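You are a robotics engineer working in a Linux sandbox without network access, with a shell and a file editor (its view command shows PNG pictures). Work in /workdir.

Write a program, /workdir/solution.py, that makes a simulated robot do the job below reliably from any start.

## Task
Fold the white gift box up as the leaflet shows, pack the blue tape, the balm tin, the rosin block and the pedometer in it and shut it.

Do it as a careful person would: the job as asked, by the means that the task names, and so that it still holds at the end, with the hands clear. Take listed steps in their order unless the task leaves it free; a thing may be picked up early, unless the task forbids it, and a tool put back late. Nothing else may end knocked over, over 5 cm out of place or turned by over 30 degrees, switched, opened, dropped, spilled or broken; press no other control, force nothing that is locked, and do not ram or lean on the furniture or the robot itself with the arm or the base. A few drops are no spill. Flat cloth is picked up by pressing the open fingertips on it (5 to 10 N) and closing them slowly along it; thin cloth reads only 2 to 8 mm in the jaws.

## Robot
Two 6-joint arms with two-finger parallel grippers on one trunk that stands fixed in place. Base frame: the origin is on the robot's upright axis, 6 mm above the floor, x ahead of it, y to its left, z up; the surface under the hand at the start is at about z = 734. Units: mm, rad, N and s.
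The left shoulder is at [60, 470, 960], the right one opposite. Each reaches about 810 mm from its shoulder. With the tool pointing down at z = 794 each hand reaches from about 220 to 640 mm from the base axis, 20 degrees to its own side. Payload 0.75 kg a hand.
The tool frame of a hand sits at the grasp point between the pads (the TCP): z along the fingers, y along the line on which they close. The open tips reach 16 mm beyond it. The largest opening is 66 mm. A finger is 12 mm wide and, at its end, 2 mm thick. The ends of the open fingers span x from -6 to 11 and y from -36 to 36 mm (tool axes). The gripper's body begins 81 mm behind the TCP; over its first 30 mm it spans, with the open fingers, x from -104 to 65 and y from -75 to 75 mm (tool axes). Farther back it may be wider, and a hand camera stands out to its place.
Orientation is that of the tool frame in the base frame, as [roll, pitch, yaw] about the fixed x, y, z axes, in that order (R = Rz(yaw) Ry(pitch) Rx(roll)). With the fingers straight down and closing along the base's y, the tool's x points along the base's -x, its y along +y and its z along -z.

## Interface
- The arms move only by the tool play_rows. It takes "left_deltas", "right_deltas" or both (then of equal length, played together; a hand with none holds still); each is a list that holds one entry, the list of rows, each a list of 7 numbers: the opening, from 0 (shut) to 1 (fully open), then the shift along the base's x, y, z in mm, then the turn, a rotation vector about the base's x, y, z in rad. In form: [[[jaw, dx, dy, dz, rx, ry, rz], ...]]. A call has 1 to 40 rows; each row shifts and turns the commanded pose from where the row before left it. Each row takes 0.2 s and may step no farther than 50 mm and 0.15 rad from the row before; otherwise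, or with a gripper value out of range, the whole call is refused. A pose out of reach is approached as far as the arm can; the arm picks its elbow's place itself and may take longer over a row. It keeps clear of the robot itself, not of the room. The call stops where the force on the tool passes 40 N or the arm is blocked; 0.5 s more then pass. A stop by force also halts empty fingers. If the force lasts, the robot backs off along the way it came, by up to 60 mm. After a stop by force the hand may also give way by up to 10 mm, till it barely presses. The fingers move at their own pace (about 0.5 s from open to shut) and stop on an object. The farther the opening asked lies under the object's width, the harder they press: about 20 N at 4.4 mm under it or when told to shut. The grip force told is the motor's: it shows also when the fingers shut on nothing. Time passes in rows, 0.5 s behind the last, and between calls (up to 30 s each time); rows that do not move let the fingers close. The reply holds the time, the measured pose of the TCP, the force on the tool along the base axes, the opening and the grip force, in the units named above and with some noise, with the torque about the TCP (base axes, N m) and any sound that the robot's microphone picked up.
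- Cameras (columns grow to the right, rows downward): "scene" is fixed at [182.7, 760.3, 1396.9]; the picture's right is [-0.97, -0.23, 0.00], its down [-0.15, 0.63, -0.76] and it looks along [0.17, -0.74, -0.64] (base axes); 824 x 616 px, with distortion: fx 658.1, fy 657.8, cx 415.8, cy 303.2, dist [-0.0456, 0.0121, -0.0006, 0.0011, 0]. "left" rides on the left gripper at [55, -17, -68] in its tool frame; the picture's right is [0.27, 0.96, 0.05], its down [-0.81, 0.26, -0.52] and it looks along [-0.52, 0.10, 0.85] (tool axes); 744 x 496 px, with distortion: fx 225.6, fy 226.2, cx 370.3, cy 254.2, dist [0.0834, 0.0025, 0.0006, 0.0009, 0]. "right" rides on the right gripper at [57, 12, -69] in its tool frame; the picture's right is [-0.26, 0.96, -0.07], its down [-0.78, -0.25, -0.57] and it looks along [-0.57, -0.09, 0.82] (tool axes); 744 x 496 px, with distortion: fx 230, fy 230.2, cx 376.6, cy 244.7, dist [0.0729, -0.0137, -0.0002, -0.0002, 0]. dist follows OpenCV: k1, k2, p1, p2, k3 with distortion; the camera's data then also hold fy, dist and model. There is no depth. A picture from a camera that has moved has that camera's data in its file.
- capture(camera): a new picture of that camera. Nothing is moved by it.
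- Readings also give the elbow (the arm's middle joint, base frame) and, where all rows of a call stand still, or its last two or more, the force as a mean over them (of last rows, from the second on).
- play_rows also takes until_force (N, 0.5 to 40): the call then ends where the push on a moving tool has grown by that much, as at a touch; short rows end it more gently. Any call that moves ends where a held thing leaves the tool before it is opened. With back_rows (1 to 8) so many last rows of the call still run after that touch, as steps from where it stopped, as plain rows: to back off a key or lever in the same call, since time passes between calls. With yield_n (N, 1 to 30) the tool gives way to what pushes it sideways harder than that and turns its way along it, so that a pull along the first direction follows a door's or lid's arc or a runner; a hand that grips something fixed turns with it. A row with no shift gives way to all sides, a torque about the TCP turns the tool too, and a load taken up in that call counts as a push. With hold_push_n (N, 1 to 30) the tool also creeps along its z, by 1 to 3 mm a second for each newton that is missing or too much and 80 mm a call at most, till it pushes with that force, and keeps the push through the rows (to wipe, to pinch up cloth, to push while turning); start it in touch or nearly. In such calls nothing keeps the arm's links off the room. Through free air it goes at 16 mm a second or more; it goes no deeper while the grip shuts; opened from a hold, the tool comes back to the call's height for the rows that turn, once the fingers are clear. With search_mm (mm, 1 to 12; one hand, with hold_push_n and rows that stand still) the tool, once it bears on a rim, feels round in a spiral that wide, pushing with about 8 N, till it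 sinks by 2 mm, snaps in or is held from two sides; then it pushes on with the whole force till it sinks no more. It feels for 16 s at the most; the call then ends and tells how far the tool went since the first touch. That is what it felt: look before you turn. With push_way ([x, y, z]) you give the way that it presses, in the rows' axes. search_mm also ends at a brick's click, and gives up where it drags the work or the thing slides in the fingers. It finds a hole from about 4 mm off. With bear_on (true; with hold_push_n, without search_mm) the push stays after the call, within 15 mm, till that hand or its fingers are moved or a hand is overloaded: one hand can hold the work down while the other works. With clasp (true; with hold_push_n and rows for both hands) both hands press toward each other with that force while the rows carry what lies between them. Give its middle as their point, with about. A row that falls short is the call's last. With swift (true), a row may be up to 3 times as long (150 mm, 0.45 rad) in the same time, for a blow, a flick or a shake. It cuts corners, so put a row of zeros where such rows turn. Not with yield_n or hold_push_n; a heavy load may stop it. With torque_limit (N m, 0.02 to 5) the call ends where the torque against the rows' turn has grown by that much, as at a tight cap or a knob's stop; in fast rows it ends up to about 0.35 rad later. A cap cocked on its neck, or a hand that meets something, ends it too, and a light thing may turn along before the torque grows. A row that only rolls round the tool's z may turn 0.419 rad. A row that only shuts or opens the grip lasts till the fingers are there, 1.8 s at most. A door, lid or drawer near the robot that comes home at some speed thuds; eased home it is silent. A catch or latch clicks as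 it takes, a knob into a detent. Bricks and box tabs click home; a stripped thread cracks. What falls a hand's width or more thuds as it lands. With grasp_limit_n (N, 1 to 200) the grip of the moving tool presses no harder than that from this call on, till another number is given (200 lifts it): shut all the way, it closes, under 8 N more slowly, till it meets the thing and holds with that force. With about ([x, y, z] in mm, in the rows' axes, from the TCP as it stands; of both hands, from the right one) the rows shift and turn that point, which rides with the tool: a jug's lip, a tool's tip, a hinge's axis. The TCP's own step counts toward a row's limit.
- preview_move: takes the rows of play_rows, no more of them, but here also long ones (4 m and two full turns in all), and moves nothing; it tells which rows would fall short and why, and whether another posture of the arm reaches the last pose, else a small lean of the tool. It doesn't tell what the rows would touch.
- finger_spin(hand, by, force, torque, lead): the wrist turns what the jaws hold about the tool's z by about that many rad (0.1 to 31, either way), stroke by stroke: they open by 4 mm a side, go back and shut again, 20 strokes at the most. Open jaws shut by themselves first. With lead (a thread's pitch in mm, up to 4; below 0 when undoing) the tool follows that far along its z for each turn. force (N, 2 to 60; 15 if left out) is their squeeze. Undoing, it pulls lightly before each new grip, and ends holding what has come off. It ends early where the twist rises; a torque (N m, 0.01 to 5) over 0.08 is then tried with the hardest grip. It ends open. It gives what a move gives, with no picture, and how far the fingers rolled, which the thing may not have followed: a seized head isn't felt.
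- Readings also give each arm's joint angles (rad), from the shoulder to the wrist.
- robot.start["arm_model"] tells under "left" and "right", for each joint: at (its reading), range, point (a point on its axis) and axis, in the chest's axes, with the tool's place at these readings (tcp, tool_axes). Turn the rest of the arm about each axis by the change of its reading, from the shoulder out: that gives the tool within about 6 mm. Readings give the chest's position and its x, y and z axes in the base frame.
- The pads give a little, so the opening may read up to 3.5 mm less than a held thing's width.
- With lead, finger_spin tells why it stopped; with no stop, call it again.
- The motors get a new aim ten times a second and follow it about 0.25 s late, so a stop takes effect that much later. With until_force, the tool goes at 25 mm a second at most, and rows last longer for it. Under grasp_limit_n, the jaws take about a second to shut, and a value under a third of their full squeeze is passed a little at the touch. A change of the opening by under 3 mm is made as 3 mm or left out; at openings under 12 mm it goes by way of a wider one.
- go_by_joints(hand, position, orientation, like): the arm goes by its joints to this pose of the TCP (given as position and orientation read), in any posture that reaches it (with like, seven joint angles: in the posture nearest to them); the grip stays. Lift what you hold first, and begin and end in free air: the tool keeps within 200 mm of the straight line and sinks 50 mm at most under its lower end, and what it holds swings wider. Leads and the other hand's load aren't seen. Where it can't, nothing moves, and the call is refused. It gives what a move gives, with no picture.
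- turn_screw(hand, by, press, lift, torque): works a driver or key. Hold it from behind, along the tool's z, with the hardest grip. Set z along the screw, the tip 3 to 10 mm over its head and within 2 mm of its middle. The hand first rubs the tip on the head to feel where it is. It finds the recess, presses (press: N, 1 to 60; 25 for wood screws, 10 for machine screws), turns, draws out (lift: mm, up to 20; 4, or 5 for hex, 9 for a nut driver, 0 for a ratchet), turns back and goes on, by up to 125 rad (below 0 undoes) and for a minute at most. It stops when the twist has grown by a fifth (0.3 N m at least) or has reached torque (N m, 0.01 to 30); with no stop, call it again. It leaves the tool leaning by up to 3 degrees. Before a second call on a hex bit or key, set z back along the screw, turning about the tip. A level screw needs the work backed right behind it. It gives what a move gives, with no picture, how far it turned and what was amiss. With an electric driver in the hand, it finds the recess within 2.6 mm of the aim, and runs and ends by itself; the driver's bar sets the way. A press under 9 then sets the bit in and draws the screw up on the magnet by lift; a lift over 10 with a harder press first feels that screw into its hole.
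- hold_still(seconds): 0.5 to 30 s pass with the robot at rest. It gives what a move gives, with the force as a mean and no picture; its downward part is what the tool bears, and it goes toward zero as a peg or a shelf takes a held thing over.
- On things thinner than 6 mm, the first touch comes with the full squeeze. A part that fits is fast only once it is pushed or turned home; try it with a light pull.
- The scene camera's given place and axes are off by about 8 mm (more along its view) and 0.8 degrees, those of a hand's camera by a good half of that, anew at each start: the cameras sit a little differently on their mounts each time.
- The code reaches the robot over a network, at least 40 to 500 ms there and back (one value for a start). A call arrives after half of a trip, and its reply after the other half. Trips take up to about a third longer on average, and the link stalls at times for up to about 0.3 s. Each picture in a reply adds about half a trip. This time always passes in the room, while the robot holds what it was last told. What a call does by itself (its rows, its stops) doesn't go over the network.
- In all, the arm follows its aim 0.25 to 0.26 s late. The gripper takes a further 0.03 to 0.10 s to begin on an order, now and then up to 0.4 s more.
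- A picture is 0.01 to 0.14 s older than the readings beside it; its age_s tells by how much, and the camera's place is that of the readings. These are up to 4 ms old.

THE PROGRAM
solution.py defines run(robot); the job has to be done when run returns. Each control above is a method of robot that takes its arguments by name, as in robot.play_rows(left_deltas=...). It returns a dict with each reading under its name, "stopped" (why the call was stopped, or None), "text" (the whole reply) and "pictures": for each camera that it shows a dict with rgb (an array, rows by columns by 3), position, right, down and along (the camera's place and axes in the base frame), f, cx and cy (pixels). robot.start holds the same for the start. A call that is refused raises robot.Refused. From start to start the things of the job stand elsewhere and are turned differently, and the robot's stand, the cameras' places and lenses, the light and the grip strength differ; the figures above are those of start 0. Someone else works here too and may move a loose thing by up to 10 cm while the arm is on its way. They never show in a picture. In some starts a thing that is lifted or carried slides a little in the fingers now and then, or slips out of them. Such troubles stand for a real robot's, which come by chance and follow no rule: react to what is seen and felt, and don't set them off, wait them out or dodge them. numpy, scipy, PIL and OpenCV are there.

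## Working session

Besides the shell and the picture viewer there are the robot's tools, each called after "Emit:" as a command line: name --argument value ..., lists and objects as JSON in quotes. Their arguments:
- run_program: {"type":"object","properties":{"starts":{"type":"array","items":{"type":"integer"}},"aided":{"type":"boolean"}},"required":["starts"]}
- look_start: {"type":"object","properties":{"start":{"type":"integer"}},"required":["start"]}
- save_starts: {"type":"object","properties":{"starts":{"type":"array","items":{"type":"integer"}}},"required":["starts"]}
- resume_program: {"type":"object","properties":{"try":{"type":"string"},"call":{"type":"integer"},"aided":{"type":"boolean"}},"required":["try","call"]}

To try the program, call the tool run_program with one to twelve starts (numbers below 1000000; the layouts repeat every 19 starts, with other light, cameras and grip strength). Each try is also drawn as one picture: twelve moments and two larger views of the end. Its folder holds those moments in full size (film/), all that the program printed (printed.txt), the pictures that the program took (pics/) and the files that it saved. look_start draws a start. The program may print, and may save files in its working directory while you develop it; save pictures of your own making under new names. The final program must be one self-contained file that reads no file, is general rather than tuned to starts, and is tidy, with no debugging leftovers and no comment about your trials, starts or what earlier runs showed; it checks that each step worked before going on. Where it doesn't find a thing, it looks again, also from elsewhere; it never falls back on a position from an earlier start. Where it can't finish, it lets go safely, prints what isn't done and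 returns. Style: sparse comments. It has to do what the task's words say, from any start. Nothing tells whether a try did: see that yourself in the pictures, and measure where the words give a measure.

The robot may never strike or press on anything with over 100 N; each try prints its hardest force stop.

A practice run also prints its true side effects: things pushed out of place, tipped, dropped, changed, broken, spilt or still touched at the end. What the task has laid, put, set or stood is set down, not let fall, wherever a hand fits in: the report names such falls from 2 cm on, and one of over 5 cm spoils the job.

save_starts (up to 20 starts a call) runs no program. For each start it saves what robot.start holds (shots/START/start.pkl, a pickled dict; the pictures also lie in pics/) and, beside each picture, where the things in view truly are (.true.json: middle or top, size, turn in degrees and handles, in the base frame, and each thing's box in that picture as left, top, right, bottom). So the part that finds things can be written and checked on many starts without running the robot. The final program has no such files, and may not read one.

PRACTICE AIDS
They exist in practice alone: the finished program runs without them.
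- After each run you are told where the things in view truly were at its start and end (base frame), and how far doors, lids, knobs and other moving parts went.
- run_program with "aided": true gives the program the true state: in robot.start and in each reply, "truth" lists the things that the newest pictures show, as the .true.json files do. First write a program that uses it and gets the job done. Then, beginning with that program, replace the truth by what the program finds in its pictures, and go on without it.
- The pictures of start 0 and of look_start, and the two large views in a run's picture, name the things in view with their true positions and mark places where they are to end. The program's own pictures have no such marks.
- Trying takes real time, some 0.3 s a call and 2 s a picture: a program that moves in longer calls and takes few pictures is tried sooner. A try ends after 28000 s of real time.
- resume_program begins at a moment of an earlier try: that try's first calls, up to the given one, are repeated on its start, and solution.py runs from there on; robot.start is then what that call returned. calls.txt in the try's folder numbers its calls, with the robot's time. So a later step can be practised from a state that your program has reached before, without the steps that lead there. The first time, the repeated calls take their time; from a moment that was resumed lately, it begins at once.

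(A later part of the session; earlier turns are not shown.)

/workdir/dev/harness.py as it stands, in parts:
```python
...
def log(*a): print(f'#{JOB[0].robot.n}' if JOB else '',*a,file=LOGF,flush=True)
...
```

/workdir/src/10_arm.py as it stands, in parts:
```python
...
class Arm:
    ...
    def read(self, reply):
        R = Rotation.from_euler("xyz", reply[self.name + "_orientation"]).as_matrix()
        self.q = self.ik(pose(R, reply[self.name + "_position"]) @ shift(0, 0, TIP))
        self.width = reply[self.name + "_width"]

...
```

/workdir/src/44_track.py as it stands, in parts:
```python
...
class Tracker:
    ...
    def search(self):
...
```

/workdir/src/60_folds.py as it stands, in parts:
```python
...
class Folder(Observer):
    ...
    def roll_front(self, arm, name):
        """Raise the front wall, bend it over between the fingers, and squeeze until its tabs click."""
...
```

```bash
cd /workdir && cat src/10_arm.py src/45_room.py
```

```text
# ---------------------------------------------------------------- arms

UPPER, FORE, HAND, BEND = 305.85, 300.0, 215.74, 0.19595
TIP = 16.0
OPEN = 66.0
FREE = np.zeros(6)
DEAD_BAND = vec(3, 19, 7, 2.5, 6, 4) * 1e-3
STIFFNESS = vec(300, 265, 227, 78, 37, 30)
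SAG = vec(0, -3.4, -2.6, -3, -3, 0) * 1e-3


def lowest_corner(T):
    return np.r_[np.tanh(T[2, :2] * -8) * (6, 2), 0]


class Arm:
    """Kinematics, calibration and friction model of one arm. Poses are those of the fingertips."""

    busy = False

    def __init__(self, name, start):
        model = start["arm_model"][name]
        self.name = name
        self.side = 1 if name == "left" else -1
        self.shoulder = np.add(model["point"][1], start["chest position"])
        self.limits = np.array(model["range"])[[0, 1, 3, 4, 5, 6]] + [0.07, -0.07]
        self.limits[2], self.limits[4, 0] = (0.42, 2.62), 0.16
        self.offset = np.zeros(6)
        self.read(start)
        self.bracket = inv(self.fk(self.q)) @ camera_pose(start["pictures"][name])
        self.mount = np.zeros(6)
        self.jaw = self.width
        # How each joint lags its aim: by a dead band, by sag under weight, and by a drifting rest.
        self.servo = np.r_[DEAD_BAND, SAG, np.zeros(6)]
        self.servo_cov = np.diag(np.r_[0.2 * DEAD_BAND, SAG * [0, 0.15, 0.4, 1, 1, 0], np.zeros(6)] ** 2)
        self.lose_aim()

    def read(self, reply):
        R = Rotation.from_euler("xyz", reply[self.name + "_orientation"]).as_matrix()
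        self.q = self.ik(pose(R, reply[self.name + "_position"]) @ shift(0, 0, TIP))
        self.width = reply[self.name + "_width"]

    def lose_aim(self):
        self.goal, self.way, self.force, self.synced = self.q, np.zeros(6), FREE, False
        self.aim = self.fk(self.q + self.lag_terms(self.q) @ self.servo)

    def chain(self, q):
        A = rot(Z * q[0])
        elbow = self.shoulder + A @ rot(Y * (q[1] + BEND))[:, 2] * UPPER
        B = A @ rot(Y * (q[1] + q[2]))
        wrist = elbow + B[:, 2] * FORE
        C = B @ rot(Z * q[3])
        R = C @ rot(Y * q[4]) @ rot(Z * q[5])
        axes = np.array([Z, A[:, 1], A[:, 1], B[:, 2], C[:, 1], R[:, 2]])
        points = np.array([self.shoulder, self.shoulder, elbow, wrist, wrist, wrist])
        return pose(R, wrist + R[:, 2] * HAND), axes, points

    def fk(self, q):
        return self.chain(q)[0]

    def ik(self, T):
        w = T[:3, 3] - T[:3, 2] * HAND - self.shoulder
        d = min(norm(w), UPPER + FORE - 1e-3)
        waist, slope = np.arctan2(w[1], w[0]), np.arccos(w[2] / norm(w))
        upper = slope - np.arccos((UPPER ** 2 + d * d - FORE ** 2) / (2 * UPPER * d)) - BEND
        fore = slope + np.arccos((FORE ** 2 + d * d - UPPER ** 2) / (2 * FORE * d))
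        M = (rot(Z * waist) @ rot(Y * fore)).T @ T[:3, :3]
        return vec(waist, upper, fore - upper, np.arctan2(M[1, 2], M[0, 2]),
                   np.arccos(np.clip(M[2, 2], -1, 1)), np.arctan2(M[2, 1], -M[2, 0]))

    def joints(self, T):
        return self.ik(T) - self.offset

    def margin(self, q):
        return min((q - self.limits[:, 0]).min(), (self.limits[:, 1] - q).min())

    @property
    def rest(self):
        return tool((330, 300 * self.side, 1020), -30 * self.side)

    @property
    def gaze(self):
        """The middle of the camera's free view, between the fingertips and the picture's top, in tool-like axes."""
        _, y, z = inv(self.bracket)[:3, 3]
        return self.bracket @ pose(rot(X * (0.78 - np.arctan2(y, z)) / 2) @ rot(Z * -np.pi / 2))

    @property
    def at(self):
        return self.fk(self.q + self.offset)

    @property
    def target(self):
        return self.fk(self.goal + self.offset)

    def lag_terms(self, q):
        T, axes, points = self.chain(q)
        weights = ((2, 7.8, (points[1] + 2 * points[2]) / 3), (3, 7.4, 0.4 * points[2] + 0.6 * points[3]),
                   (6, 7.0, apply(T, (-20, 0, -121))))
        load = sum((np.arange(6) < joints) * (axes * np.cross(middle - points, -Z * weight)).sum(1) / 1000
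                   for joints, weight, middle in weights)
        return np.hstack([np.diag(self.way), np.diag(load), np.eye(6)])

    def strain(self, q, force):
        """How far the joints' goals lie beyond q when the fingertips exert this force and torque (N mm)."""
        T, axes, points = self.chain(q)
        return (np.c_[np.cross(axes, T[:3, 3] - points), axes] / 1000 / STIFFNESS[:, None]) @ force

    @property
    def push(self):
        """The force at the fingertips, from how far the joints are held back."""
        held = self.goal + self.strain(self.goal, self.force) - self.q
        return np.linalg.lstsq(self.strain(self.q, np.eye(6, 3)), held, rcond=None)[0]

    def learn_lag(self, moved):
        self.servo_cov[12:, 12:] += np.eye(6) * (0.0004 + 0.001 * min(moved, 0.5)) ** 2
        sliding = abs(self.way) > 0.99
        H = self.lag_terms(self.q)[sliding]
        miss = (self.ik(self.aim) - self.q)[sliding] - H @ self.servo
        S = H @ self.servo_cov @ H.T + np.eye(len(H)) * 0.0025 ** 2
        gain = self.servo_cov @ H.T @ np.linalg.inv(S)
        self.servo += gain @ miss
        self.servo_cov -= gain @ H @ self.servo_cov

    def aims(self, q, force):
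        """Aims that bring the joints to q; where a joint reverses, its dead band is taken up first."""
        old, new, before = self.goal + self.strain(self.goal, self.force), q + self.strain(q, force), self.way
        self.way = np.clip(before + (new - old) / 0.0004, -1, 1)
        reverses = (abs(self.way - before) * DEAD_BAND).max() > 0.009
        steps = [old, new] if reverses and abs(new - old).max() < 0.05 else [new]
        self.goal, self.force = q, force
        return [self.fk(s + self.lag_terms(s) @ self.servo) for s in steps]

    def row(self, T, jaw):
        A, B = self.aim @ shift(0, 0, -TIP), T @ shift(0, 0, -TIP)
        self.aim, self.jaw = T, jaw
        return np.r_[np.clip(jaw / OPEN, 0, 1), B[:3, 3] - A[:3, 3], rotvec(B[:3, :3] @ A[:3, :3].T)].tolist()

    def line(self, stops, step):
        """Samples along straight lines through stops: a pose, or with it a jaw and a force to exert."""
        last, samples = (self.target, self.jaw, self.force), []
        for stop in stops:
            stop = stop if isinstance(stop, tuple) else (stop,)
            stop += (None, last[1], FREE)[len(stop):]
            stop = stop[0], stop[1], np.r_[stop[2], FREE][:6]
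            mm, angle = gap(last[0], stop[0])
            n = int(max(mm / step, angle / min(0.1, step * 0.02), abs(stop[1] - last[1]) / step / 2,
                        norm((stop[2] - last[2])[:3]) / 4, 0.01) + 0.999)
            samples += [(self.joints(blend(last[0], stop[0], t)), last[1] + (stop[1] - last[1]) * t,
                         last[2] + (stop[2] - last[2]) * t) for t in np.arange(1, n + 1) / n]
            last = stop
        return samples

    def sweep(self, ways, jaw):
        samples = []
        for a, b in zip([self.goal] + ways, ways):
            n = int(max(abs(b - a).max() / 0.11, gap(self.fk(a), self.fk(b))[0] / 28) + 0.99)
            samples += [a + (b - a) * t for t in np.arange(1, n + 1) / max(n, 1)]
        samples = [self.goal] + samples + [ways[-1]]
        samples[-2] = 0.3 * samples[max(-3, -len(samples))] + 0.7 * ways[-1]
        return [(q, jaw, FREE) for q in samples[1:]]


class Rig:
    """Plays joint paths on the robot."""

    def __init__(self, robot):
        self.robot, self.clicks = robot, 0
        self.left, self.right = self.arms = [Arm(name, robot.start) for name in HANDS]

    def play(self, paths, free=True, **options):
        for arm, path in paths.items():
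            if min(arm.margin(q) for q, *_ in path) < min(0, arm.margin(arm.goal)) - 0.02:
                raise Failed(f"a pose is out of the {arm.name} arm's reach")
        began = {arm: arm.goal for arm in paths}
        ahead, last = [], {arm: arm.aim for arm in paths}
        for i in range(max(map(len, paths.values())) + 1):
            now = {arm: path[min(i, len(path) - 1)] for arm, path in paths.items()}
            aims = {arm: arm.aims(*now[arm][::2]) for arm in paths}
            for k in range(-max(map(len, aims.values())), 0):
                last = {arm: a[k] if len(a) >= -k else last[arm] for arm, a in aims.items()}
                ahead.append({arm: (last[arm], now[arm][1]) for arm in paths})
        while ahead:
            ahead = self.send(self.in_short_steps(ahead), options)
        for arm in paths:
            if free and arm.synced:
                arm.learn_lag(abs(arm.goal - began[arm]).max())

    def move(self, arm, *stops, step=12, free=True, **options):
        self.play({arm: arm.line(stops, step)}, free, **options)

    def work(self, arm, *stops, step=3, **options):
        self.move(arm, *stops, step=step, free=False, **options)

    def swing(self, arm, ways, jaw):
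        self.play({arm: arm.sweep(ways, jaw)}, arm.synced)
        if not arm.synced:
            self.sync(arm)

    def settle(self, arm, within=1.5):
        goal = arm.goal
        for _ in range(3):
            if gap(arm.at, arm.target)[0] < within:
                break
            arm.goal = np.where(abs(goal - arm.q) > 0.0015, arm.q, goal)
            self.play({arm: [(goal, arm.jaw, arm.force)]})

    def grip(self, arm, jaw, **options):
        """Shut the jaws at rest; open them with a slight rise, which keeps the robot's aim where it is."""
        q = arm.joints(shift(0, 0, 0.8) @ arm.target) if jaw > arm.jaw else arm.goal
        self.play({arm: [(arm.goal + (q - arm.goal) * t, jaw, arm.force) for t in (0.4, 0.7, 1)]}, False, **options)

    def sync(self, arm):
        self.anchor(arm)
        if arm.synced:
            arm.goal, arm.way = arm.q, np.zeros(6)

    def send(self, aims, options):
        """Play aims and give back those still to do. Card that snaps through in the jaws makes both hands go slack."""
        rows = {arm.name + "_deltas": [[arm.row(*aim[arm]) for aim in aims[:40]]] for arm in aims[0]}
        reply = self.robot.play_rows(**rows, **options)
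        for arm in self.arms:
            arm.read(reply)
        self.clicks += reply["text"].count("click")
        snapped = re.search(r"row (\d+) \(\w+ hand\): the held thing left", reply["text"])
        holders = [arm for arm in self.arms if arm.force[2] < -15]
        slack = any(arm not in aims[0] and norm(reply[arm.name + "_wrist_force"]) < 9 for arm in holders)
        if snapped or (slack and not reply["stopped"]):
            row = int(snapped[1]) if snapped else len(aims[:40])
            rest = [{**{arm: (arm.aim, arm.jaw) for arm in self.arms}, **aim} for aim in aims[row - 1:]]
            for arm in self.arms:
                arm.aim, arm.synced = arm.fk(arm.q), False
                if arm not in holders:
                    self.anchor(arm)
            return [{a: (blend(a.aim, T, t), jaw) for a, (T, jaw) in rest[0].items()} for t in (0.4, 0.7)] + rest
        if reply["stopped"]:
            for arm in self.arms:
                arm.lose_aim()
            raise Failed(f"a move was cut short ({reply['stopped']})")
        for arm in self.arms:
            if f"{arm.name} hand out of reach" in reply["text"]:
                arm.aim, arm.synced = arm.fk(arm.q + arm.lag_terms(arm.q) @ arm.servo), False
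        return aims[40:]

    def anchor(self, arm):
        """Rows are relative, so give the robot one absolute aim. It refuses close to the other hand."""
        T = arm.aim @ shift(0, 0, -TIP)
        angles = Rotation.from_matrix(T[:3, :3]).as_euler("xyz")
        try:
            arm.read(self.robot.go_by_joints(hand=arm.name, position=T[:3, 3].tolist(), orientation=angles.tolist()))
            arm.synced = True
        except self.robot.Refused:
            arm.synced = False

    def in_short_steps(self, aims):
        steps, last = [], {arm: arm.aim for arm in self.arms}
        for aim in aims:
            n = int(max((gap(last[arm], T) / vec(42, 0.145)).max() for arm, (T, _) in aim.items())) + 1
            steps += [{arm: (blend(last[arm], T, (i + 1) / n), jaw) for arm, (T, jaw) in aim.items()} for i in range(n)]
            last = {arm: T for arm, (T, _) in aim.items()}
        return steps

    def dwell(self, seconds):
        self.robot.hold_still(seconds=seconds)



# ---------------------------------------------------------------- planning

# Balls (x, y, z, radius) that cover a hand and one finger, measured from the fingertips.
PALM = np.array([(x, y, -104, 17) for x in (-14, 14) for y in (-62, -31, 0, 31, 62)] + [
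    (56, 0, -98, 20), (-86, 0, -133, 29), (-50, 0, -128, 24), (0, 0, -140, 36), (0, 0, -180, 34), (0, 0, -216, 40)], float)
FINGER = np.array([(0, 2, -7, 6), (0, 5, -19, 9), (-9, 7, -34, 9), (9, 7, -34, 9), (-15, 11, -52, 12),
                   (15, 11, -52, 12), (-19, 15, -74, 15), (19, 15, -74, 15)], float)


def hand_balls(T, jaw):
    finger = FINGER + (0, jaw / 2, 0, 0)
    hand = np.vstack([finger, finger * (1, -1, 1, 1), PALM])
    return np.c_[apply(T, hand[:, :3]), hand[:, 3]]


def balls(arm, q, jaw):
    T, _, points = arm.chain(q + arm.offset)
    forearm = [np.r_[points[3] + (points[2] - points[3]) * t, 36] for t in (0.2, 0.4, 0.6, 0.8)]
    return np.vstack([hand_balls(T, jaw), forearm])


def clearance(A, B):
    return (cdist(A[:, :3], B[:, :3]) - A[:, 3:] - B[:, 3]).min() if len(B) else 999.0


def tight(room, wanted):
    """A cost that is 0 with the wanted room, 1 with none, and steep beyond."""
    return max(0, 1 - room / wanted) ** 2


def sum_below(terms, limit):
    total = 0
    for term in terms:
        total += term
        if total >= limit:
            break
    return total


def above(stop, height):
    return shift(0, 0, height) @ stop[0], stop[1]


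class Option:
    """One way for an arm to do a stroke. path() gives its (pose, jaw, force) stops, and actions between them."""

    def __init__(self, arm, path, cost, step=4, avoid=(), upright=1.0, smooth=True):
        self.arm, self.path, self.step, self.avoid = arm, path, step, avoid
        self.stops = [stop for stop in path() if not callable(stop)]
        self.q = np.array([arm.joints(stop[0]) for stop in self.stops])
        margin, turns = arm.margin(self.q), abs(np.diff(self.q, axis=0)).max(initial=0)
        self.cost = cost + tight(margin, 0.16) + 200 * max(0, -margin) + 4 * smooth * max(0, turns - 0.7) ** 2
        self.cost += max(0, abs(self.q[:, 3]).max() - 1.3) + upright * np.mean([1 + s[0][2, 2] for s in self.stops])


def options(arm, path, *choices, cost=lambda *choice: 0, **traits):
    return [Option(arm, partial(path, *choice), cost(*choice), **traits) for choice in product(*choices)]


class Planner(Rig):
    """Chooses postures and free paths that keep clear of the robot, the room and the box."""

    def __init__(self, robot):
        super().__init__(robot)
        self.box, self.ground, self.things = None, 750.0, np.zeros((0, 4))

    def other(self, arm):
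        return self.arms[arm is self.left]

    def body(self, arm):
        return balls(arm, arm.q, arm.width)

    def room(self, B):
        trunk = np.maximum(B[:, 0] - TRUNK_X, B[:, 2] - TRUNK_Z) - B[:, 3]
        table = (B[:, 2] - B[:, 3] - self.ground)[B[:, 3] > 15]
        bases = np.array([np.r_[arm.shoulder - Z * 90, 135] for arm in self.arms])
        return min(trunk.min(), table.min() + 8, clearance(B, self.things), clearance(B, bases))

    def rate(self, options, keep=30):
        """The best of the options, with the cost of nearness to the room added."""
        best = sorted(options, key=lambda o: o.cost)[:2 * keep]
        for option in best:
            option.balls = np.vstack([balls(option.arm, q, stop[1]) for q, stop in zip(option.q, option.stops)])
            option.cost += 2 * tight(self.room(option.balls), 16)
            option.cost += tight(clearance(option.balls[option.balls[:, 3] > 8], option.avoid), 16)
        return sorted(best, key=lambda o: o.cost)[:keep]

    def choose(self, *lists, limit=4):
        choice, cost = self.weigh(*lists)
        if cost > limit:
            raise Failed("there is no room for the hands")
        return choice

    def route(self, arm, T, jaw):
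        """Joint waypoints to T through free air, or None."""
        q, other = arm.joints(T), self.body(self.other(arm))
        card = self.box.balls() if self.box else np.zeros((0, 4))

        def room(q):
            B = balls(arm, q, max(jaw, arm.jaw))
            return min(self.room(B), clearance(B, other), clearance(B, card), B[0, 2] - self.ground, 20)

        def over(T, height, back):
            away = unit((arm.shoulder - T[:3, 3]) * (0.3, 1, 0)) * back
            q = arm.joints(shift(*away[:2], max(0, self.ground + height - T[2, 3])) @ T)
            return np.clip(q, *arm.limits.T)

        if clearance(balls(arm, q, jaw), other) < 0:
            return None
        needed, best = min(room(arm.goal), room(q)) - 3, (-np.inf, None)
        for back, height in product((0, 50, 110, 170), (0, 70, 110, 160, 220, 290)):
            ways = [arm.goal, over(arm.target, height, back), over(T, height, back), q]
            free = min(room(a + (b - a) * t) for a, b in zip(ways, ways[1:])
                       for t in np.linspace(0, 1, int((abs(b - a) * (25, 25, 20, 8, 10, 5)).max()) + 2))
            best = max(best, (free, ways[1:]), key=lambda b: b[0])
            if free >= needed:
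                break
        return best[1] if best[0] >= min(needed, 2) else None

    def goto(self, arm, T, jaw):
        other = self.other(arm)
        ways = self.route(arm, T, jaw)
        if not other.busy and (not ways or clearance(balls(arm, ways[-1], jaw), self.body(other)) < 25):
            self.swing(other, self.route(other, other.rest, other.jaw) or [other.goal], other.jaw)
            ways = self.route(arm, T, jaw)
        if not ways:
            raise Failed(f"the {arm.name} hand has no free way")
        self.swing(arm, ways, jaw)

    def weigh(self, *lists):
        """The best option of one list, or the best pair from two lists for the two arms, and its cost."""
        cost, choice = np.inf, None
        for some in sorted(product(*map(self.rate, lists)), key=lambda some: sum(o.cost for o in some)):
            total = sum(o.cost for o in some)
            if total >= cost:
                break
            total += tight(clearance(some[0].balls, some[1].balls), 16) if len(some) > 1 else 0
            if total < cost:
                cost, choice = total, some
        return choice, cost

    def near(self, arm, T, short=0):
        """Go straight toward T in free air, and stop that short of it."""
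        self.move(arm, blend(T, arm.target, short / max(gap(T, arm.target)[0], short, 1)))
        self.settle(arm)

    def leave(self, arm, height=60):
        self.work(arm, shift(0, 0, height) @ arm.target, step=12)
        self.release(arm)

    def release(self, arm):
        arm.busy = False
        self.sync(arm)

    def park(self, arm):
        self.goto(arm, arm.rest, OPEN)

    def let_go(self):
        """Set down what a hand carries, and lift both hands clear."""
        for arm in self.arms:
            if arm.busy:
                if arm.jaw == 0 and arm.width > 15:
                    with suppress(Failed, self.robot.Refused):
                        self.work(arm, shift(0, 0, self.ground + 11 - arm.at[2, 3]) @ arm.at)
                with suppress(Failed, self.robot.Refused):
                    self.work(arm, (arm.at, arm.width + 12 * (arm.width > 1)), grasp_limit_n=200)
                    self.work(arm, shift(0, 0, max(5, self.ground + 75 - arm.at[2, 3])) @ arm.at, step=8)
                self.release(arm)

    @contextmanager
    def trial(self):
        try:
            yield
        except (Failed, self.robot.Refused):
            self.let_go()
```

```bash
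cd /workdir && grep -H "stopped in row" runs/0[67]*_start*/log.txt | cut -c1-170; for r in 066 070; do echo; done; grep -n -A14 "===== roll_front" runs/079_start66/log.txt | cut -c1-200 | head -60
```

```text
runs/061_start6/log.txt:#385    [ stopped in row 11 (right hand): the force on the tool passed its limit at 42 N (the readings are from after the stop); the commanded pos
runs/061_start6/log.txt:#385 >> !#385 a move was cut short (stopped in row 11 (right hand): the force on the tool!
runs/061_start6/log.txt:#401    [ stopped in row 11 (right hand): the force on the tool passed its limit at 48 N (the readings are from after the stop); the commanded pos
runs/061_start6/log.txt:#401 >> !#401 a move was cut short (stopped in row 11 (right hand): the force on the tool!
runs/061_start6/log.txt:#519    [ stopped in row 18 (right hand): the force on the tool passed its limit at 40 N (the readings are from after the stop); the commanded pos
runs/061_start6/log.txt:#520 >> !#520 a move was cut short (stopped in row 18 (right hand): the force on the tool!
runs/061_start6/log.txt:#541    [ stopped in row 18 (right hand): the force on the tool passed its limit at 40 N (the readings are from after the stop); the commanded pos
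runs/061_start6/log.txt:#542 >> !#542 a move was cut short (stopped in row 18 (right hand): the force on the tool!
runs/066_start9/log.txt:#377    [ stopped in row 26 (right hand): the held thing left the tool; the commanded pose is now the measured one ]
runs/068_start24/log.txt:#810    [ stopped in row 26 (left hand): the force on the tool passed its limit at 40 N (the readings are from after the stop); the commanded pos
runs/068_start24/log.txt:#810 >> !#810 a move was cut short (stopped in row 26 (left hand): the force on the tool !
runs/068_start25/log.txt:#441    [ stopped in row 23 (right hand): the held thing left the tool; the commanded pose is now the measured one ]
runs/068_start32/log.txt:#355    [ stopped in row 19 (right hand): the force on the tool passed its limit at 40 N (the readings are from after the stop); the commanded po
runs/068_start32/log.txt:#357 >> !#357 a move was cut short (stopped in row 19 (right hand): the force on the tool!
runs/068_start32/log.txt:#377    [ stopped in row 2 (right hand): the force on the tool passed its limit at 40 N (the readings are from after the stop); the commanded pos
runs/068_start32/log.txt:#379 >> !#379 a move was cut short (stopped in row 2 (right hand): the force on the tool !
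runs/070_start21/log.txt:#449    [ stopped in row 27 (right hand): the held thing left the tool; the commanded pose is now the measured one ]
runs/070_start23/log.txt:#362    [ stopped in row 27 (right hand): the held thing left the tool; the commanded pose is now the measured one ]
runs/070_start24/log.txt:#396    [ stopped in row 27 (right hand): the held thing left the tool; the commanded pose is now the measured one ]
runs/070_start25/log.txt:#515    [ stopped in row 25 (right hand): the held thing left the tool; the commanded pose is now the measured one ]
runs/070_start28/log.txt:#386    [ stopped in row 27 (right hand): the held thing left the tool; the commanded pose is now the measured one ]
runs/070_start33/log.txt:#366    [ stopped in row 28 (right hand): the held thing left the tool; the commanded pose is now the measured one ]
runs/070_start34/log.txt:#463    [ stopped in row 23 (right hand): the force on the tool passed its limit at 40 N (the readings are from after the stop); the commanded po
runs/070_start34/log.txt:#465 >> !#465 a move was cut short (stopped in row 23 (right hand): the force on the tool!
runs/070_start36/log.txt:#472    [ stopped in row 7 (right hand): the force on the tool passed its limit at 40 N (the readings are from after the stop); the commanded pos
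runs/070_start36/log.txt:#473 >> !#473 a move was cut short (stopped in row 7 (right hand): the force on the tool !
runs/072_start39/log.txt:#398    [ stopped in row 27 (right hand): the held thing left the tool; the commanded pose is now the measured one ]
runs/072_start40/log.txt:#379    [ stopped in row 27 (right hand): the held thing left the tool; the commanded pose is now the measured one ]
runs/072_start40/log.txt:#624    [ stopped in row 5 (right hand): the held thing left the tool; the commanded pose is now the measured one ]
runs/072_start40/log.txt:#647    [ stopped in row 4 (right hand): the force on the tool passed its limit at 46 N (the readings are from after the stop); the commanded pos
runs/072_start40/log.txt:#647 >> !#647 a move was cut short (stopped in row 4 (right hand): the force on the tool !
runs/072_start42/log.txt:#753    [ stopped in row 5 (left hand): the force on the tool passed its limit at 54 N (the readings are from after the stop); the commanded pose
runs/072_start42/log.txt:#753 >> !#753 a move was cut short (stopped in row 5 (left hand): the force on the tool p!
runs/072_start42/log.txt:#780    [ stopped in row 5 (left hand): the force on the tool passed its limit at 49 N (the readings are from after the stop); the commanded pose
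runs/072_start42/log.txt:#780 >> !#780 a move was cut short (stopped in row 5 (left hand): the force on the tool p!
runs/072_start42/log.txt:#807    [ stopped in row 5 (left hand): the force on the tool passed its limit at 42 N (the readings are from after the stop); the commanded pose
runs/072_start42/log.txt:#807 >> !#807 a move was cut short (stopped in row 5 (left hand): the force on the tool p!
runs/072_start46/log.txt:#636    [ stopped in row 18 (right hand): the held thing left the tool; the commanded pose is now the measured one ]
runs/072_start49/log.txt:#412    [ stopped in row 30 (right hand): the held thing left the tool; the commanded pose is now the measured one ]
runs/072_start49/log.txt:#446    [ stopped in row 12 (right hand): the force on the tool passed its limit at 40 N (the readings are from after the stop); the commanded po
runs/072_start49/log.txt:#448 >> !#448 a move was cut short (stopped in row 12 (right hand): the force on the tool!
runs/072_start49/log.txt:#471    [ stopped in row 9 (right hand): the force on the tool passed its limit at 40 N (the readings are from after the stop); the commanded pos
runs/072_start49/log.txt:#473 >> !#473 a move was cut short (stopped in row 9 (right hand): the force on the tool !
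runs/072_start49/log.txt:#492    [ stopped in row 11 (right hand): the force on the tool passed its limit at 40 N (the readings are from after the stop); the commanded po
runs/072_start49/log.txt:#494 >> !#494 a move was cut short (stopped in row 11 (right hand): the force on the tool!
runs/072_start53/log.txt:#441    [ stopped in row 29 (right hand): the held thing left the tool; the commanded pose is now the measured one ]
runs/074_start49/log.txt:#451    [ stopped in row 1 (left hand): the force on the tool passed its limit at 40 N (the readings are from after the stop); the commanded pose
runs/074_start49/log.txt:#454 >> !#454 a move was cut short (stopped in row 1 (left hand): the force on the tool p!
runs/077_start46/log.txt:#691    [ stopped in row 8 (right hand): the force on the tool passed its limit at 40 N (the readings are from after the stop); the commanded pos
runs/077_start46/log.txt:#691 >> !#691 a move was cut short (stopped in row 8 (right hand): the force on the tool !
runs/077_start46/log.txt:#747    [ stopped in row 5 (right hand): the force on the tool passed its limit at 40 N (the readings are from after the stop); the commanded pos
runs/077_start46/log.txt:#747 >> !#747 a move was cut short (stopped in row 5 (right hand): the force on the tool !
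runs/079_start60/log.txt:#438    [ stopped in row 28 (right hand): the held thing left the tool; the commanded pose is now the measured one ]
runs/079_start64/log.txt:#393    [ stopped in row 28 (right hand): the held thing left the tool; the commanded pose is now the measured one ]
runs/079_start66/log.txt:#398    [ stopped in row 4 (left hand): the force on the tool passed its limit at 40 N (the readings are from after the stop); the commanded pose
runs/079_start66/log.txt:#400 >> !#400 a move was cut short (stopped in row 4 (left hand): the force on the tool p!
runs/079_start66/log.txt:#425    [ stopped in row 27 (left hand): the force on the tool passed its limit at 40 N (the readings are from after the stop); the commanded pos
runs/079_start66/log.txt:#426 >> !#426 a move was cut short (stopped in row 27 (left hand): the force on the tool !
runs/079_start70/log.txt:#416    [ stopped in row 4 (left hand): the force on the tool passed its limit at 40 N (the readings are from after the stop); the commanded pose
runs/079_start70/log.txt:#418 >> !#418 a move was cut short (stopped in row 4 (left hand): the force on the tool p!
runs/079_start71/log.txt:#385    [ stopped in row 4 (left hand): the force on the tool passed its limit at 40 N (the readings are from after the stop); the commanded pose
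runs/079_start71/log.txt:#387 >> !#387 a move was cut short (stopped in row 4 (left hand): the force on the tool p!
runs/079_start72/log.txt:#441    [ stopped in row 30 (right hand): the held thing left the tool; the commanded pose is now the measured one ]
runs/079_start75/log.txt:#397    [ stopped in row 29 (right hand): the held thing left the tool; the commanded pose is now the measured one ]
runs/079_start75/log.txt:#662    [ stopped in row 5 (right hand): the held thing left the tool; the commanded pose is now the measured one ]


208:#387 ===== roll_front cost 0.77 | r j1 0.16 room 37 [-90,12] | l j4 0.37 room 73 [(0,60),0,(20,-50)] | apart 21
209-#389   glance (352,85,8) Ls=88 Rs=86 Lf=86 Rf=84 Lb=-18 Rb=-11 F=21 | err [3.8 2.5] 0.1  q 272 114 298
210-#390         l(-0,56,12.0)e(-2,1,-1)w0F(0,-3,-0)11
211-#391         l(1,54,12.5)e(-1,-0,-1)w0F(-0,-1,1)8
212-#392         l(2,54,3.4)e(-0,-0,0)w0F(-0,1,-18)24
213-#393         l(1,54,3.4)e(-0,-0,0)w0F(-0,2,-18)24
214-#394   glance (351,86,8) Ls=88 Rs=86 Lf=86 Rf=84 Lb=-18 Rb=-11 F=21 | err [3.9 3.1] 0.2  q 121 51 122
215-#395         l(2,53,3.4)e(-0,-0,0)w0F(-0,2,-18)25 r(-0,-196,31.1)e(-0,0,-1)w0F(0,-0,1)13
216-#396         l(2,55,3.1)e(-0,1,-0)w0F(-1,-1,-19)22 r(-1,-96,86.3)e(-1,-19,79)w0F(-81,163,-172)16
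217-#397         l(2,55,3.0)e(-0,1,-0)w0F(-1,-1,-19)23 r(1,-73,13.0)e(1,3,6)w30F(1,1,-4)26
218-#398         l(2,56,5.0)e(0,3,2)w0F(-1,-6,-24)3 r(5,-80,13.0)e(5,-4,6)w9F(-1,6,-6)1
219-#398    [ stopped in row 4 (left hand): the force on the tool passed its limit at 40 N (the readings are from after the stop); the commanded pose is now the mea ]
220-#399         l(2,56,5.0)e(-0,-0,0)w0F(-0,1,1)4 r(-0,-161,41.4)e(-0,35,-42)w0F(-90,-177,132)6
221-#400         l(2,56,5.0)e(-0,-0,0)w0F(-0,1,1)4 r(-0,-198,82.3)e(-0,-2,-1)w0F(-1,-1,0)14
222-#400 >> !#400 a move was cut short (stopped in row 4 (left hand): the force on the tool p!
--
257:#449 ===== roll_front cost 0.33 | r j1 0.10 room 74 [-90,12] | l j4 0.41 room 73 [(0,60),0,(20,-50)] | apart 21
258-#451   glance (380,83,9) Ls=88 Rs=85 Lf=86 Rf=85 Lb=-18 Rb=-11 F=50 T=54 I=57 | err [4.1 3. ] 0.3 Lf+16 Rf+12 q 271 75 285
259-#452         l(1,54,12.7)e(-0,-0,-1)w0F(1,1,1)10
260-#453         l(1,54,2.7)e(-0,-1,-1)w0F(0,1,-18)20
261-#454         l(1,54,2.6)e(-0,-1,-1)w0F(0,1,-18)21
262-#455   glance (380,83,9) Ls=88 Rs=85 Lf=86 Rf=85 Lb=-18 Rb=-11 F=50 T=52 I=57 | err [4.4 3.1] 0.2 Lf+16 Rf+12 q 112 20 115
263-#456         l(2,53,2.6)e(-0,-1,-1)w0F(0,1,-18)22 r(-2,-98,47.0)e(-1,-1,-1)w66F(0,-0,0)12
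264-#457         l(2,53,2.6)e(-0,-1,-1)w0F(0,1,-18)22 r(-1,-97,47.4)e(0,-1,-1)w66F(-2,-3,2)11
265-#458         l(1,54,2.7)e(-1,0,-1)w0F(0,-0,-19)24 r(1,-74,9.8)e(1,2,2)w30F(-2,0,-1)18
266-#459         l(2,56,2.7)e(-0,2,-1)w0F(-1,-3,-20)24 r(4,-81,9.8)e(4,-5,2)w9F(-3,6,-3)23
267-#460         l(-2,52,3.0)e(-4,-1,-0)w0F(2,3,-18)21 r(-5,-87,9.6)e(-5,-4,-0)w9F(3,-6,-6)39
268-#461         l(-3,52,2.9)e(-5,-2,-0)w0F(2,4,-17)20 r(-6,-87,9.5)e(-6,-4,-0)w8F(2,-4,-7)34
269-#462         l(-3,52,2.8)e(-5,-2,-0)w0F(2,5,-16)21 r(-7,-88,9.3)e(-7,-4,-0)w9F(7,-4,-8)21
270-#463         l(-3,52,2.8)e(-5,-2,-0)w0F(2,5,-16)22 r(-7,-87,8.6)e(-7,-4,-1)w8F(5,-4,-8)31
271-#464         l(-3,52,2.8)e(-5,-2,-0)w0F(2,5,-16)21 r(-7,-88,8.2)e(-7,-5,-0)w9F(6,-6,-7)23
```

```bash
cd /workdir && cat dev/build.py && ls dev && cat tmp/s14.py && git log --oneline 2>/dev/null | head
```

```text
import sys, glob, base64, zlib, os
a=sys.argv[1:]
src=''.join(open(f).read() for f in sorted(glob.glob('/workdir/src/*.py')))
if a[:1]!=['final']:
    o=dict(x.split('=') for x in a); st='None'
    if 'from' in o:
        run,n=o['from'].split(':'); st=repr(base64.b64encode(open(f'/workdir/runs/{run}/ck_{n}.pkl','rb').read())); print('resume',f'runs/{run}','call',n)
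    src+=f'\nSTATE={st}\nOPT={o!r}\n'+open('/workdir/dev/harness.py').read()
    if 'exp' in o: src+=open('/workdir/dev/exp.py').read()
compile(src,'solution.py','exec')
open('/workdir/solution.py','w').write(src)
build.py
ed.py
exp.py
exp_ok058.py
exp_old1.py
exp_old2.py
flat.py
harness.py
kin0.py
kin1.py
lib.py
mock.py
p
probe.py
station.py
trk.py
trv.py
util.py
import glob,re,sys
for f in sorted(sum([glob.glob(f'/workdir/runs/{p}*/log.txt') for p in sys.argv[1:]],[])):
    t=open(f).read()
    for m in re.finditer(r'===== roll_front(.*?)\n(.*?) see ',t,re.S):
        o=[]
        for l in m[2].splitlines():
            r=re.search(r'r\((.*?)\)e\((.*?)\)w(\d+)F\(.*?\)(\d+)',l)
            if r and int(r[3])>3 and float(r[1].split(',')[2])<30: o.append(f"{float(r[1].split(',')[2]):.0f}/{r[4]}")
            if 'click' in l: o.append('C'*l.count('click'))
            if 'stopped in' in l and '[' in l: o.append('STOP')
        print(f[14:25],re.search(r'\[(.*?)\]',m[1])[1],' '.join(o))
```

```bash
cd /workdir && ls runs/072_start39 | grep -v ck_; f=$(ls runs/072_start39/*.py | head -1); echo $f; grep -n -A32 "def roll_front" $f | cut -c1-170; grep -n -A6 "def grip" $f; python3 tmp/s14.py 079
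```

```text
calls.txt
data.pkl
film
film.png
log.txt
mapviews.pkl
pics
printed.txt
solution.py
runs/072_start39/solution.py
1533:    def roll_front(self, arm, name):
1534-        """Raise the front wall, bend it over between the fingers, and squeeze until its tabs click."""
1535-        def path(*posture):
1536-            C, start = self.box.crease("front"), self.box.angles["front"] - 8
1537-            inward = C[:3, 0]
1538-
1539-            def at(x, z, out, jaw):
1540-                return pad(C, x, z, -jaw, out, *posture)
1541-
1542-            def rock():
1543-                clicks = self.clicks
1544-                for out in (-5, 4) * 5:
1545-                    if self.clicks < clicks + 2:
1546-                        self.work(arm, (*at(3.5, 9, out, 0), inward * -8))
1547-
1548-            under = at(*edge(112, start), 45, 0)
1549-            up = [(*at(*edge(88, t), 45, 0), inward * 3) for t in onward(start, (40, 55, 70, 90))]
1550-            over = [(*at(*stop), inward * 3 - Z * force) for *stop, force in (
1551-                (15, 85, 42, 46, 2), (33, 72, 38, 58, 4), (39, 54, 27, 56, 5), (38, 38, 14, 50, 6),
1552-                (33, 24, 6, 41, 6), (28, 14, 0, 31, 4), (26, 6, -5, 31, 2))]
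1553-            return [above(under, 60), under, *up, *over, partial(self.grip, arm, 0), rock, at(3.5, 9, 0, 0),
1554-                    partial(self.grip, arm, 30), (at(3.5, 77, 0, 0)[0], 30)]
1555-
1556-        return (options(arm, path, (90, -90), (0, -12, 12, -24, 24), upright=1.4),
1557-                self.holds(self.other(arm), [(0, 0), (0, 30), (0, 60)]))
1558-
1559-    def raise_lid(self, arm, name):
1560-        """Tip the box forward by a side so that the other hand gets under the lid, then hold it while the lid goes up."""
1561-        def lift(out, *posture):
1562-            C, top = self.box.crease("back"), 120 + 8 * self.attempt
1563-
1564-            def at(t, r=228):
1565-                lid = self.box.folded(back=min(t, 90), lid=max(t - 90, 0)).frame("lid")
310:    def grip(self, arm, jaw, **options):
311-        """Shut the jaws at rest; open them with a slight rise, which keeps the robot's aim where it is."""
312-        q = arm.joints(shift(0, 0, 0.8) @ arm.target) if jaw > arm.jaw else arm.goal
313-        self.play({arm: [(arm.goal + (q - arm.goal) * t, jaw, arm.force) for t in (0.4, 0.7, 1)]}, False, **options)
314-
315-    def sync(self, arm):
316-        self.anchor(arm)
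079_start57 -90,0 12/27 11/21 11/33 11/33 10/18 10/32 9/19 CC 9/21 8/24
079_start60 -90,12 14/22 STOP 12/10 11/35 11/31 10/29 10/18 CC 10/16 10/18
079_start62 -90,12 14/24 14/15 14/34 13/32 12/15 12/32 12/16 CC 12/14 12/12
079_start63 -90,0 13/25 13/28 14/33 13/30 13/18 CC 12/14 12/7
079_start64 -90,0 12/21 STOP 10/12 10/12 11/33 10/32 10/21 CC 10/16 9/12
079_start66 -90,12 13/26 13/1 STOP
079_start66 -90,12 10/18 10/23 10/39 10/34 9/21 9/31 8/23 CC 8/19 8/6
079_start67 -90,12 14/28 14/24 14/36 14/33 13/16 13/26 12/19 CC 12/17 12/23
079_start70 -90,12 14/28 14/23 STOP
079_start70 -90,12 8/28 8/23 8/37 8/32 7/18 7/28 6/20 CC 6/22 8/27
079_start71 -90,12 13/26 13/10 STOP
079_start72 -90,12 14/3 STOP 13/28 12/25 13/29 13/28 12/21 CC 12/14 12/6
079_start74 -90,12 14/19 14/13 15/25 15/18 14/18 CC 14/12 13/20
079_start75 -90,12 14/23 STOP 12/28 12/11 13/33 12/31 11/19 11/29 CC 11/26 18/8
```

```bash
cd /workdir && cat > tmp/s17.py <<'E'
import glob,re,sys
for f in sorted(sum([glob.glob(f'/workdir/runs/{p}*/log.txt') for p in sys.argv[1:]],[])):
    t=open(f).read()
    for m in re.finditer(r'===== roll_front(.*?)\n(.*?) see ',t,re.S):
        L=[re.search(r'l\((.*?)\)e\((.*?)\)w(\d+)F\((.*?)\)(\d+) r\((.*?)\)e\((.*?)\)w(\d+)F\((.*?)\)(\d+)',l) for l in m[2].splitlines()]
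        L=[x for x in L if x]
        for a,b in zip(L,L[1:]):
            if int(a[8])>20 and 3<int(b[8])<14:
                print(f[14:25],'|',a[1],a[4],a[5],'r',a[6],a[10],'|',b[1],b[4],b[5],'r',b[6],b[10], 'STOP' if 'row 4 (left' in m[2] else ''); break
E
python3 tmp/s17.py 070 072 079
```

```text
070_start19 | 2,55,2.7 -0,-1,-19 26 r 3,-71,13.9 29 | 2,56,2.7 -1,-2,-20 26 r 6,-80,13.9 38 
070_start21 | 1,56,3.0 -2,-2,-19 18 r 3,-74,11.8 15 | -1,54,3.3 -1,2,-18 15 r -3,-86,13.7 31 
070_start22 | 0,55,3.2 -0,-2,-20 23 r 1,-73,10.8 15 | -3,53,3.5 1,1,-20 22 r -5,-85,12.4 30 
070_start23 | 3,59,3.2 -1,-2,-21 17 r 2,-75,12.1 14 | -0,57,3.3 0,-0,-20 17 r -3,-86,12.9 9 
070_start24 | 3,56,3.3 -1,-4,-21 19 r 4,-73,13.6 35 | -0,54,3.7 1,1,-19 15 r -3,-85,15.2 29 
070_start25 | -1,56,3.3 -0,-1,-20 16 r 2,-74,10.3 13 | -4,54,3.7 2,2,-19 15 r -5,-85,11.5 25 
070_start26 | 1,56,3.2 -0,-3,-21 27 r 4,-75,13.9 16 | -0,53,3.5 -0,1,-18 22 r -1,-86,15.8 24 
070_start28 | -0,57,3.1 -0,-4,-21 16 r 2,-73,11.9 25 | -0,59,3.0 -2,-10,-24 19 r 6,-80,11.8 19 
072_start40 | 1,55,3.0 -2,-1,-19 14 r 3,-75,10.7 17 | -2,53,3.5 -1,1,-18 14 r -4,-87,12.0 22 
072_start41 | 0,56,3.1 -1,-2,-20 23 r 1,-72,12.9 28 | 1,58,2.8 -2,-5,-21 25 r 5,-80,12.9 36 
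072_start42 | 2,55,2.9 0,0,-19 22 r 2,-75,11.5 13 | -0,54,3.3 1,3,-18 23 r -4,-85,12.7 28 
072_start46 | 4,57,3.6 0,-3,-22 26 r 4,-75,15.7 13 | 0,55,3.8 2,0,-21 24 r -1,-85,17.2 34 
072_start48 | 1,56,2.8 -1,-1,-19 24 r 1,-75,12.9 24 | -1,55,2.9 0,1,-18 20 r -4,-85,14.5 21 
072_start50 | -1,56,2.9 0,-1,-20 26 r 2,-72,14.4 25 | -1,58,2.7 -1,-3,-21 27 r 6,-79,14.0 16 
072_start53 | 0,56,3.2 1,-2,-21 15 r -0,-72,11.4 29 | 1,59,3.1 -0,-7,-23 18 r 3,-77,11.2 14 
072_start54 | 3,54,4.6 0,-1,-21 26 r 2,-73,14.1 26 | 4,56,4.8 -0,-3,-22 26 r 5,-80,14.0 29 
072_start56 | 2,56,3.0 -1,-1,-19 27 r 0,-72,14.1 25 | 3,57,2.9 -2,-3,-20 26 r 3,-80,13.6 17 
079_start57 | 1,56,3.4 -1,-3,-20 22 r 3,-73,11.7 27 | 1,57,3.2 -2,-7,-22 27 r 6,-80,11.0 21 
079_start62 | 2,52,3.6 0,3,-18 26 r 3,-72,13.9 24 | 3,54,3.5 -0,-0,-20 28 r 6,-80,13.5 15 
079_start63 | -0,55,3.3 0,-0,-20 24 r 4,-76,12.7 28 | -4,53,3.6 2,2,-19 22 r -4,-86,13.9 33 
079_start64 | 4,57,3.0 -2,-5,-21 18 r 3,-73,10.0 12 | 0,55,3.1 -1,-2,-19 14 r -6,-88,11.1 33 
079_start66 | 2,55,3.0 -1,-1,-19 23 r 1,-73,13.0 26 | 2,56,5.0 -1,-6,-24 3 r 5,-80,13.0 1 STOP
079_start66 | 1,54,2.7 0,-0,-19 24 r 1,-74,9.8 18 | 2,56,2.7 -1,-3,-20 24 r 4,-81,9.8 23 
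079_start70 | -0,55,3.0 -0,-3,-21 23 r 1,-72,14.3 28 | -1,56,4.9 -1,-8,-25 4 r 4,-80,14.4 23 STOP
079_start70 | 0,54,3.1 0,-0,-19 25 r -0,-73,7.9 28 | 1,56,2.9 -1,-4,-21 25 r 3,-81,7.9 23 
079_start71 | -1,57,3.3 -0,-4,-22 25 r 2,-73,12.6 26 | -1,58,4.6 -1,-8,-25 4 r 6,-79,12.8 10 STOP
079_start74 | 1,55,2.5 -1,-1,-18 27 r 3,-75,14.0 13 | -3,52,2.5 1,3,-16 23 r -5,-86,15.0 25 
079_start75 | 0,56,3.4 0,-3,-22 14 r 4,-73,11.5 11 | -3,54,3.6 2,3,-20 13 r -4,-88,12.6 33 
```

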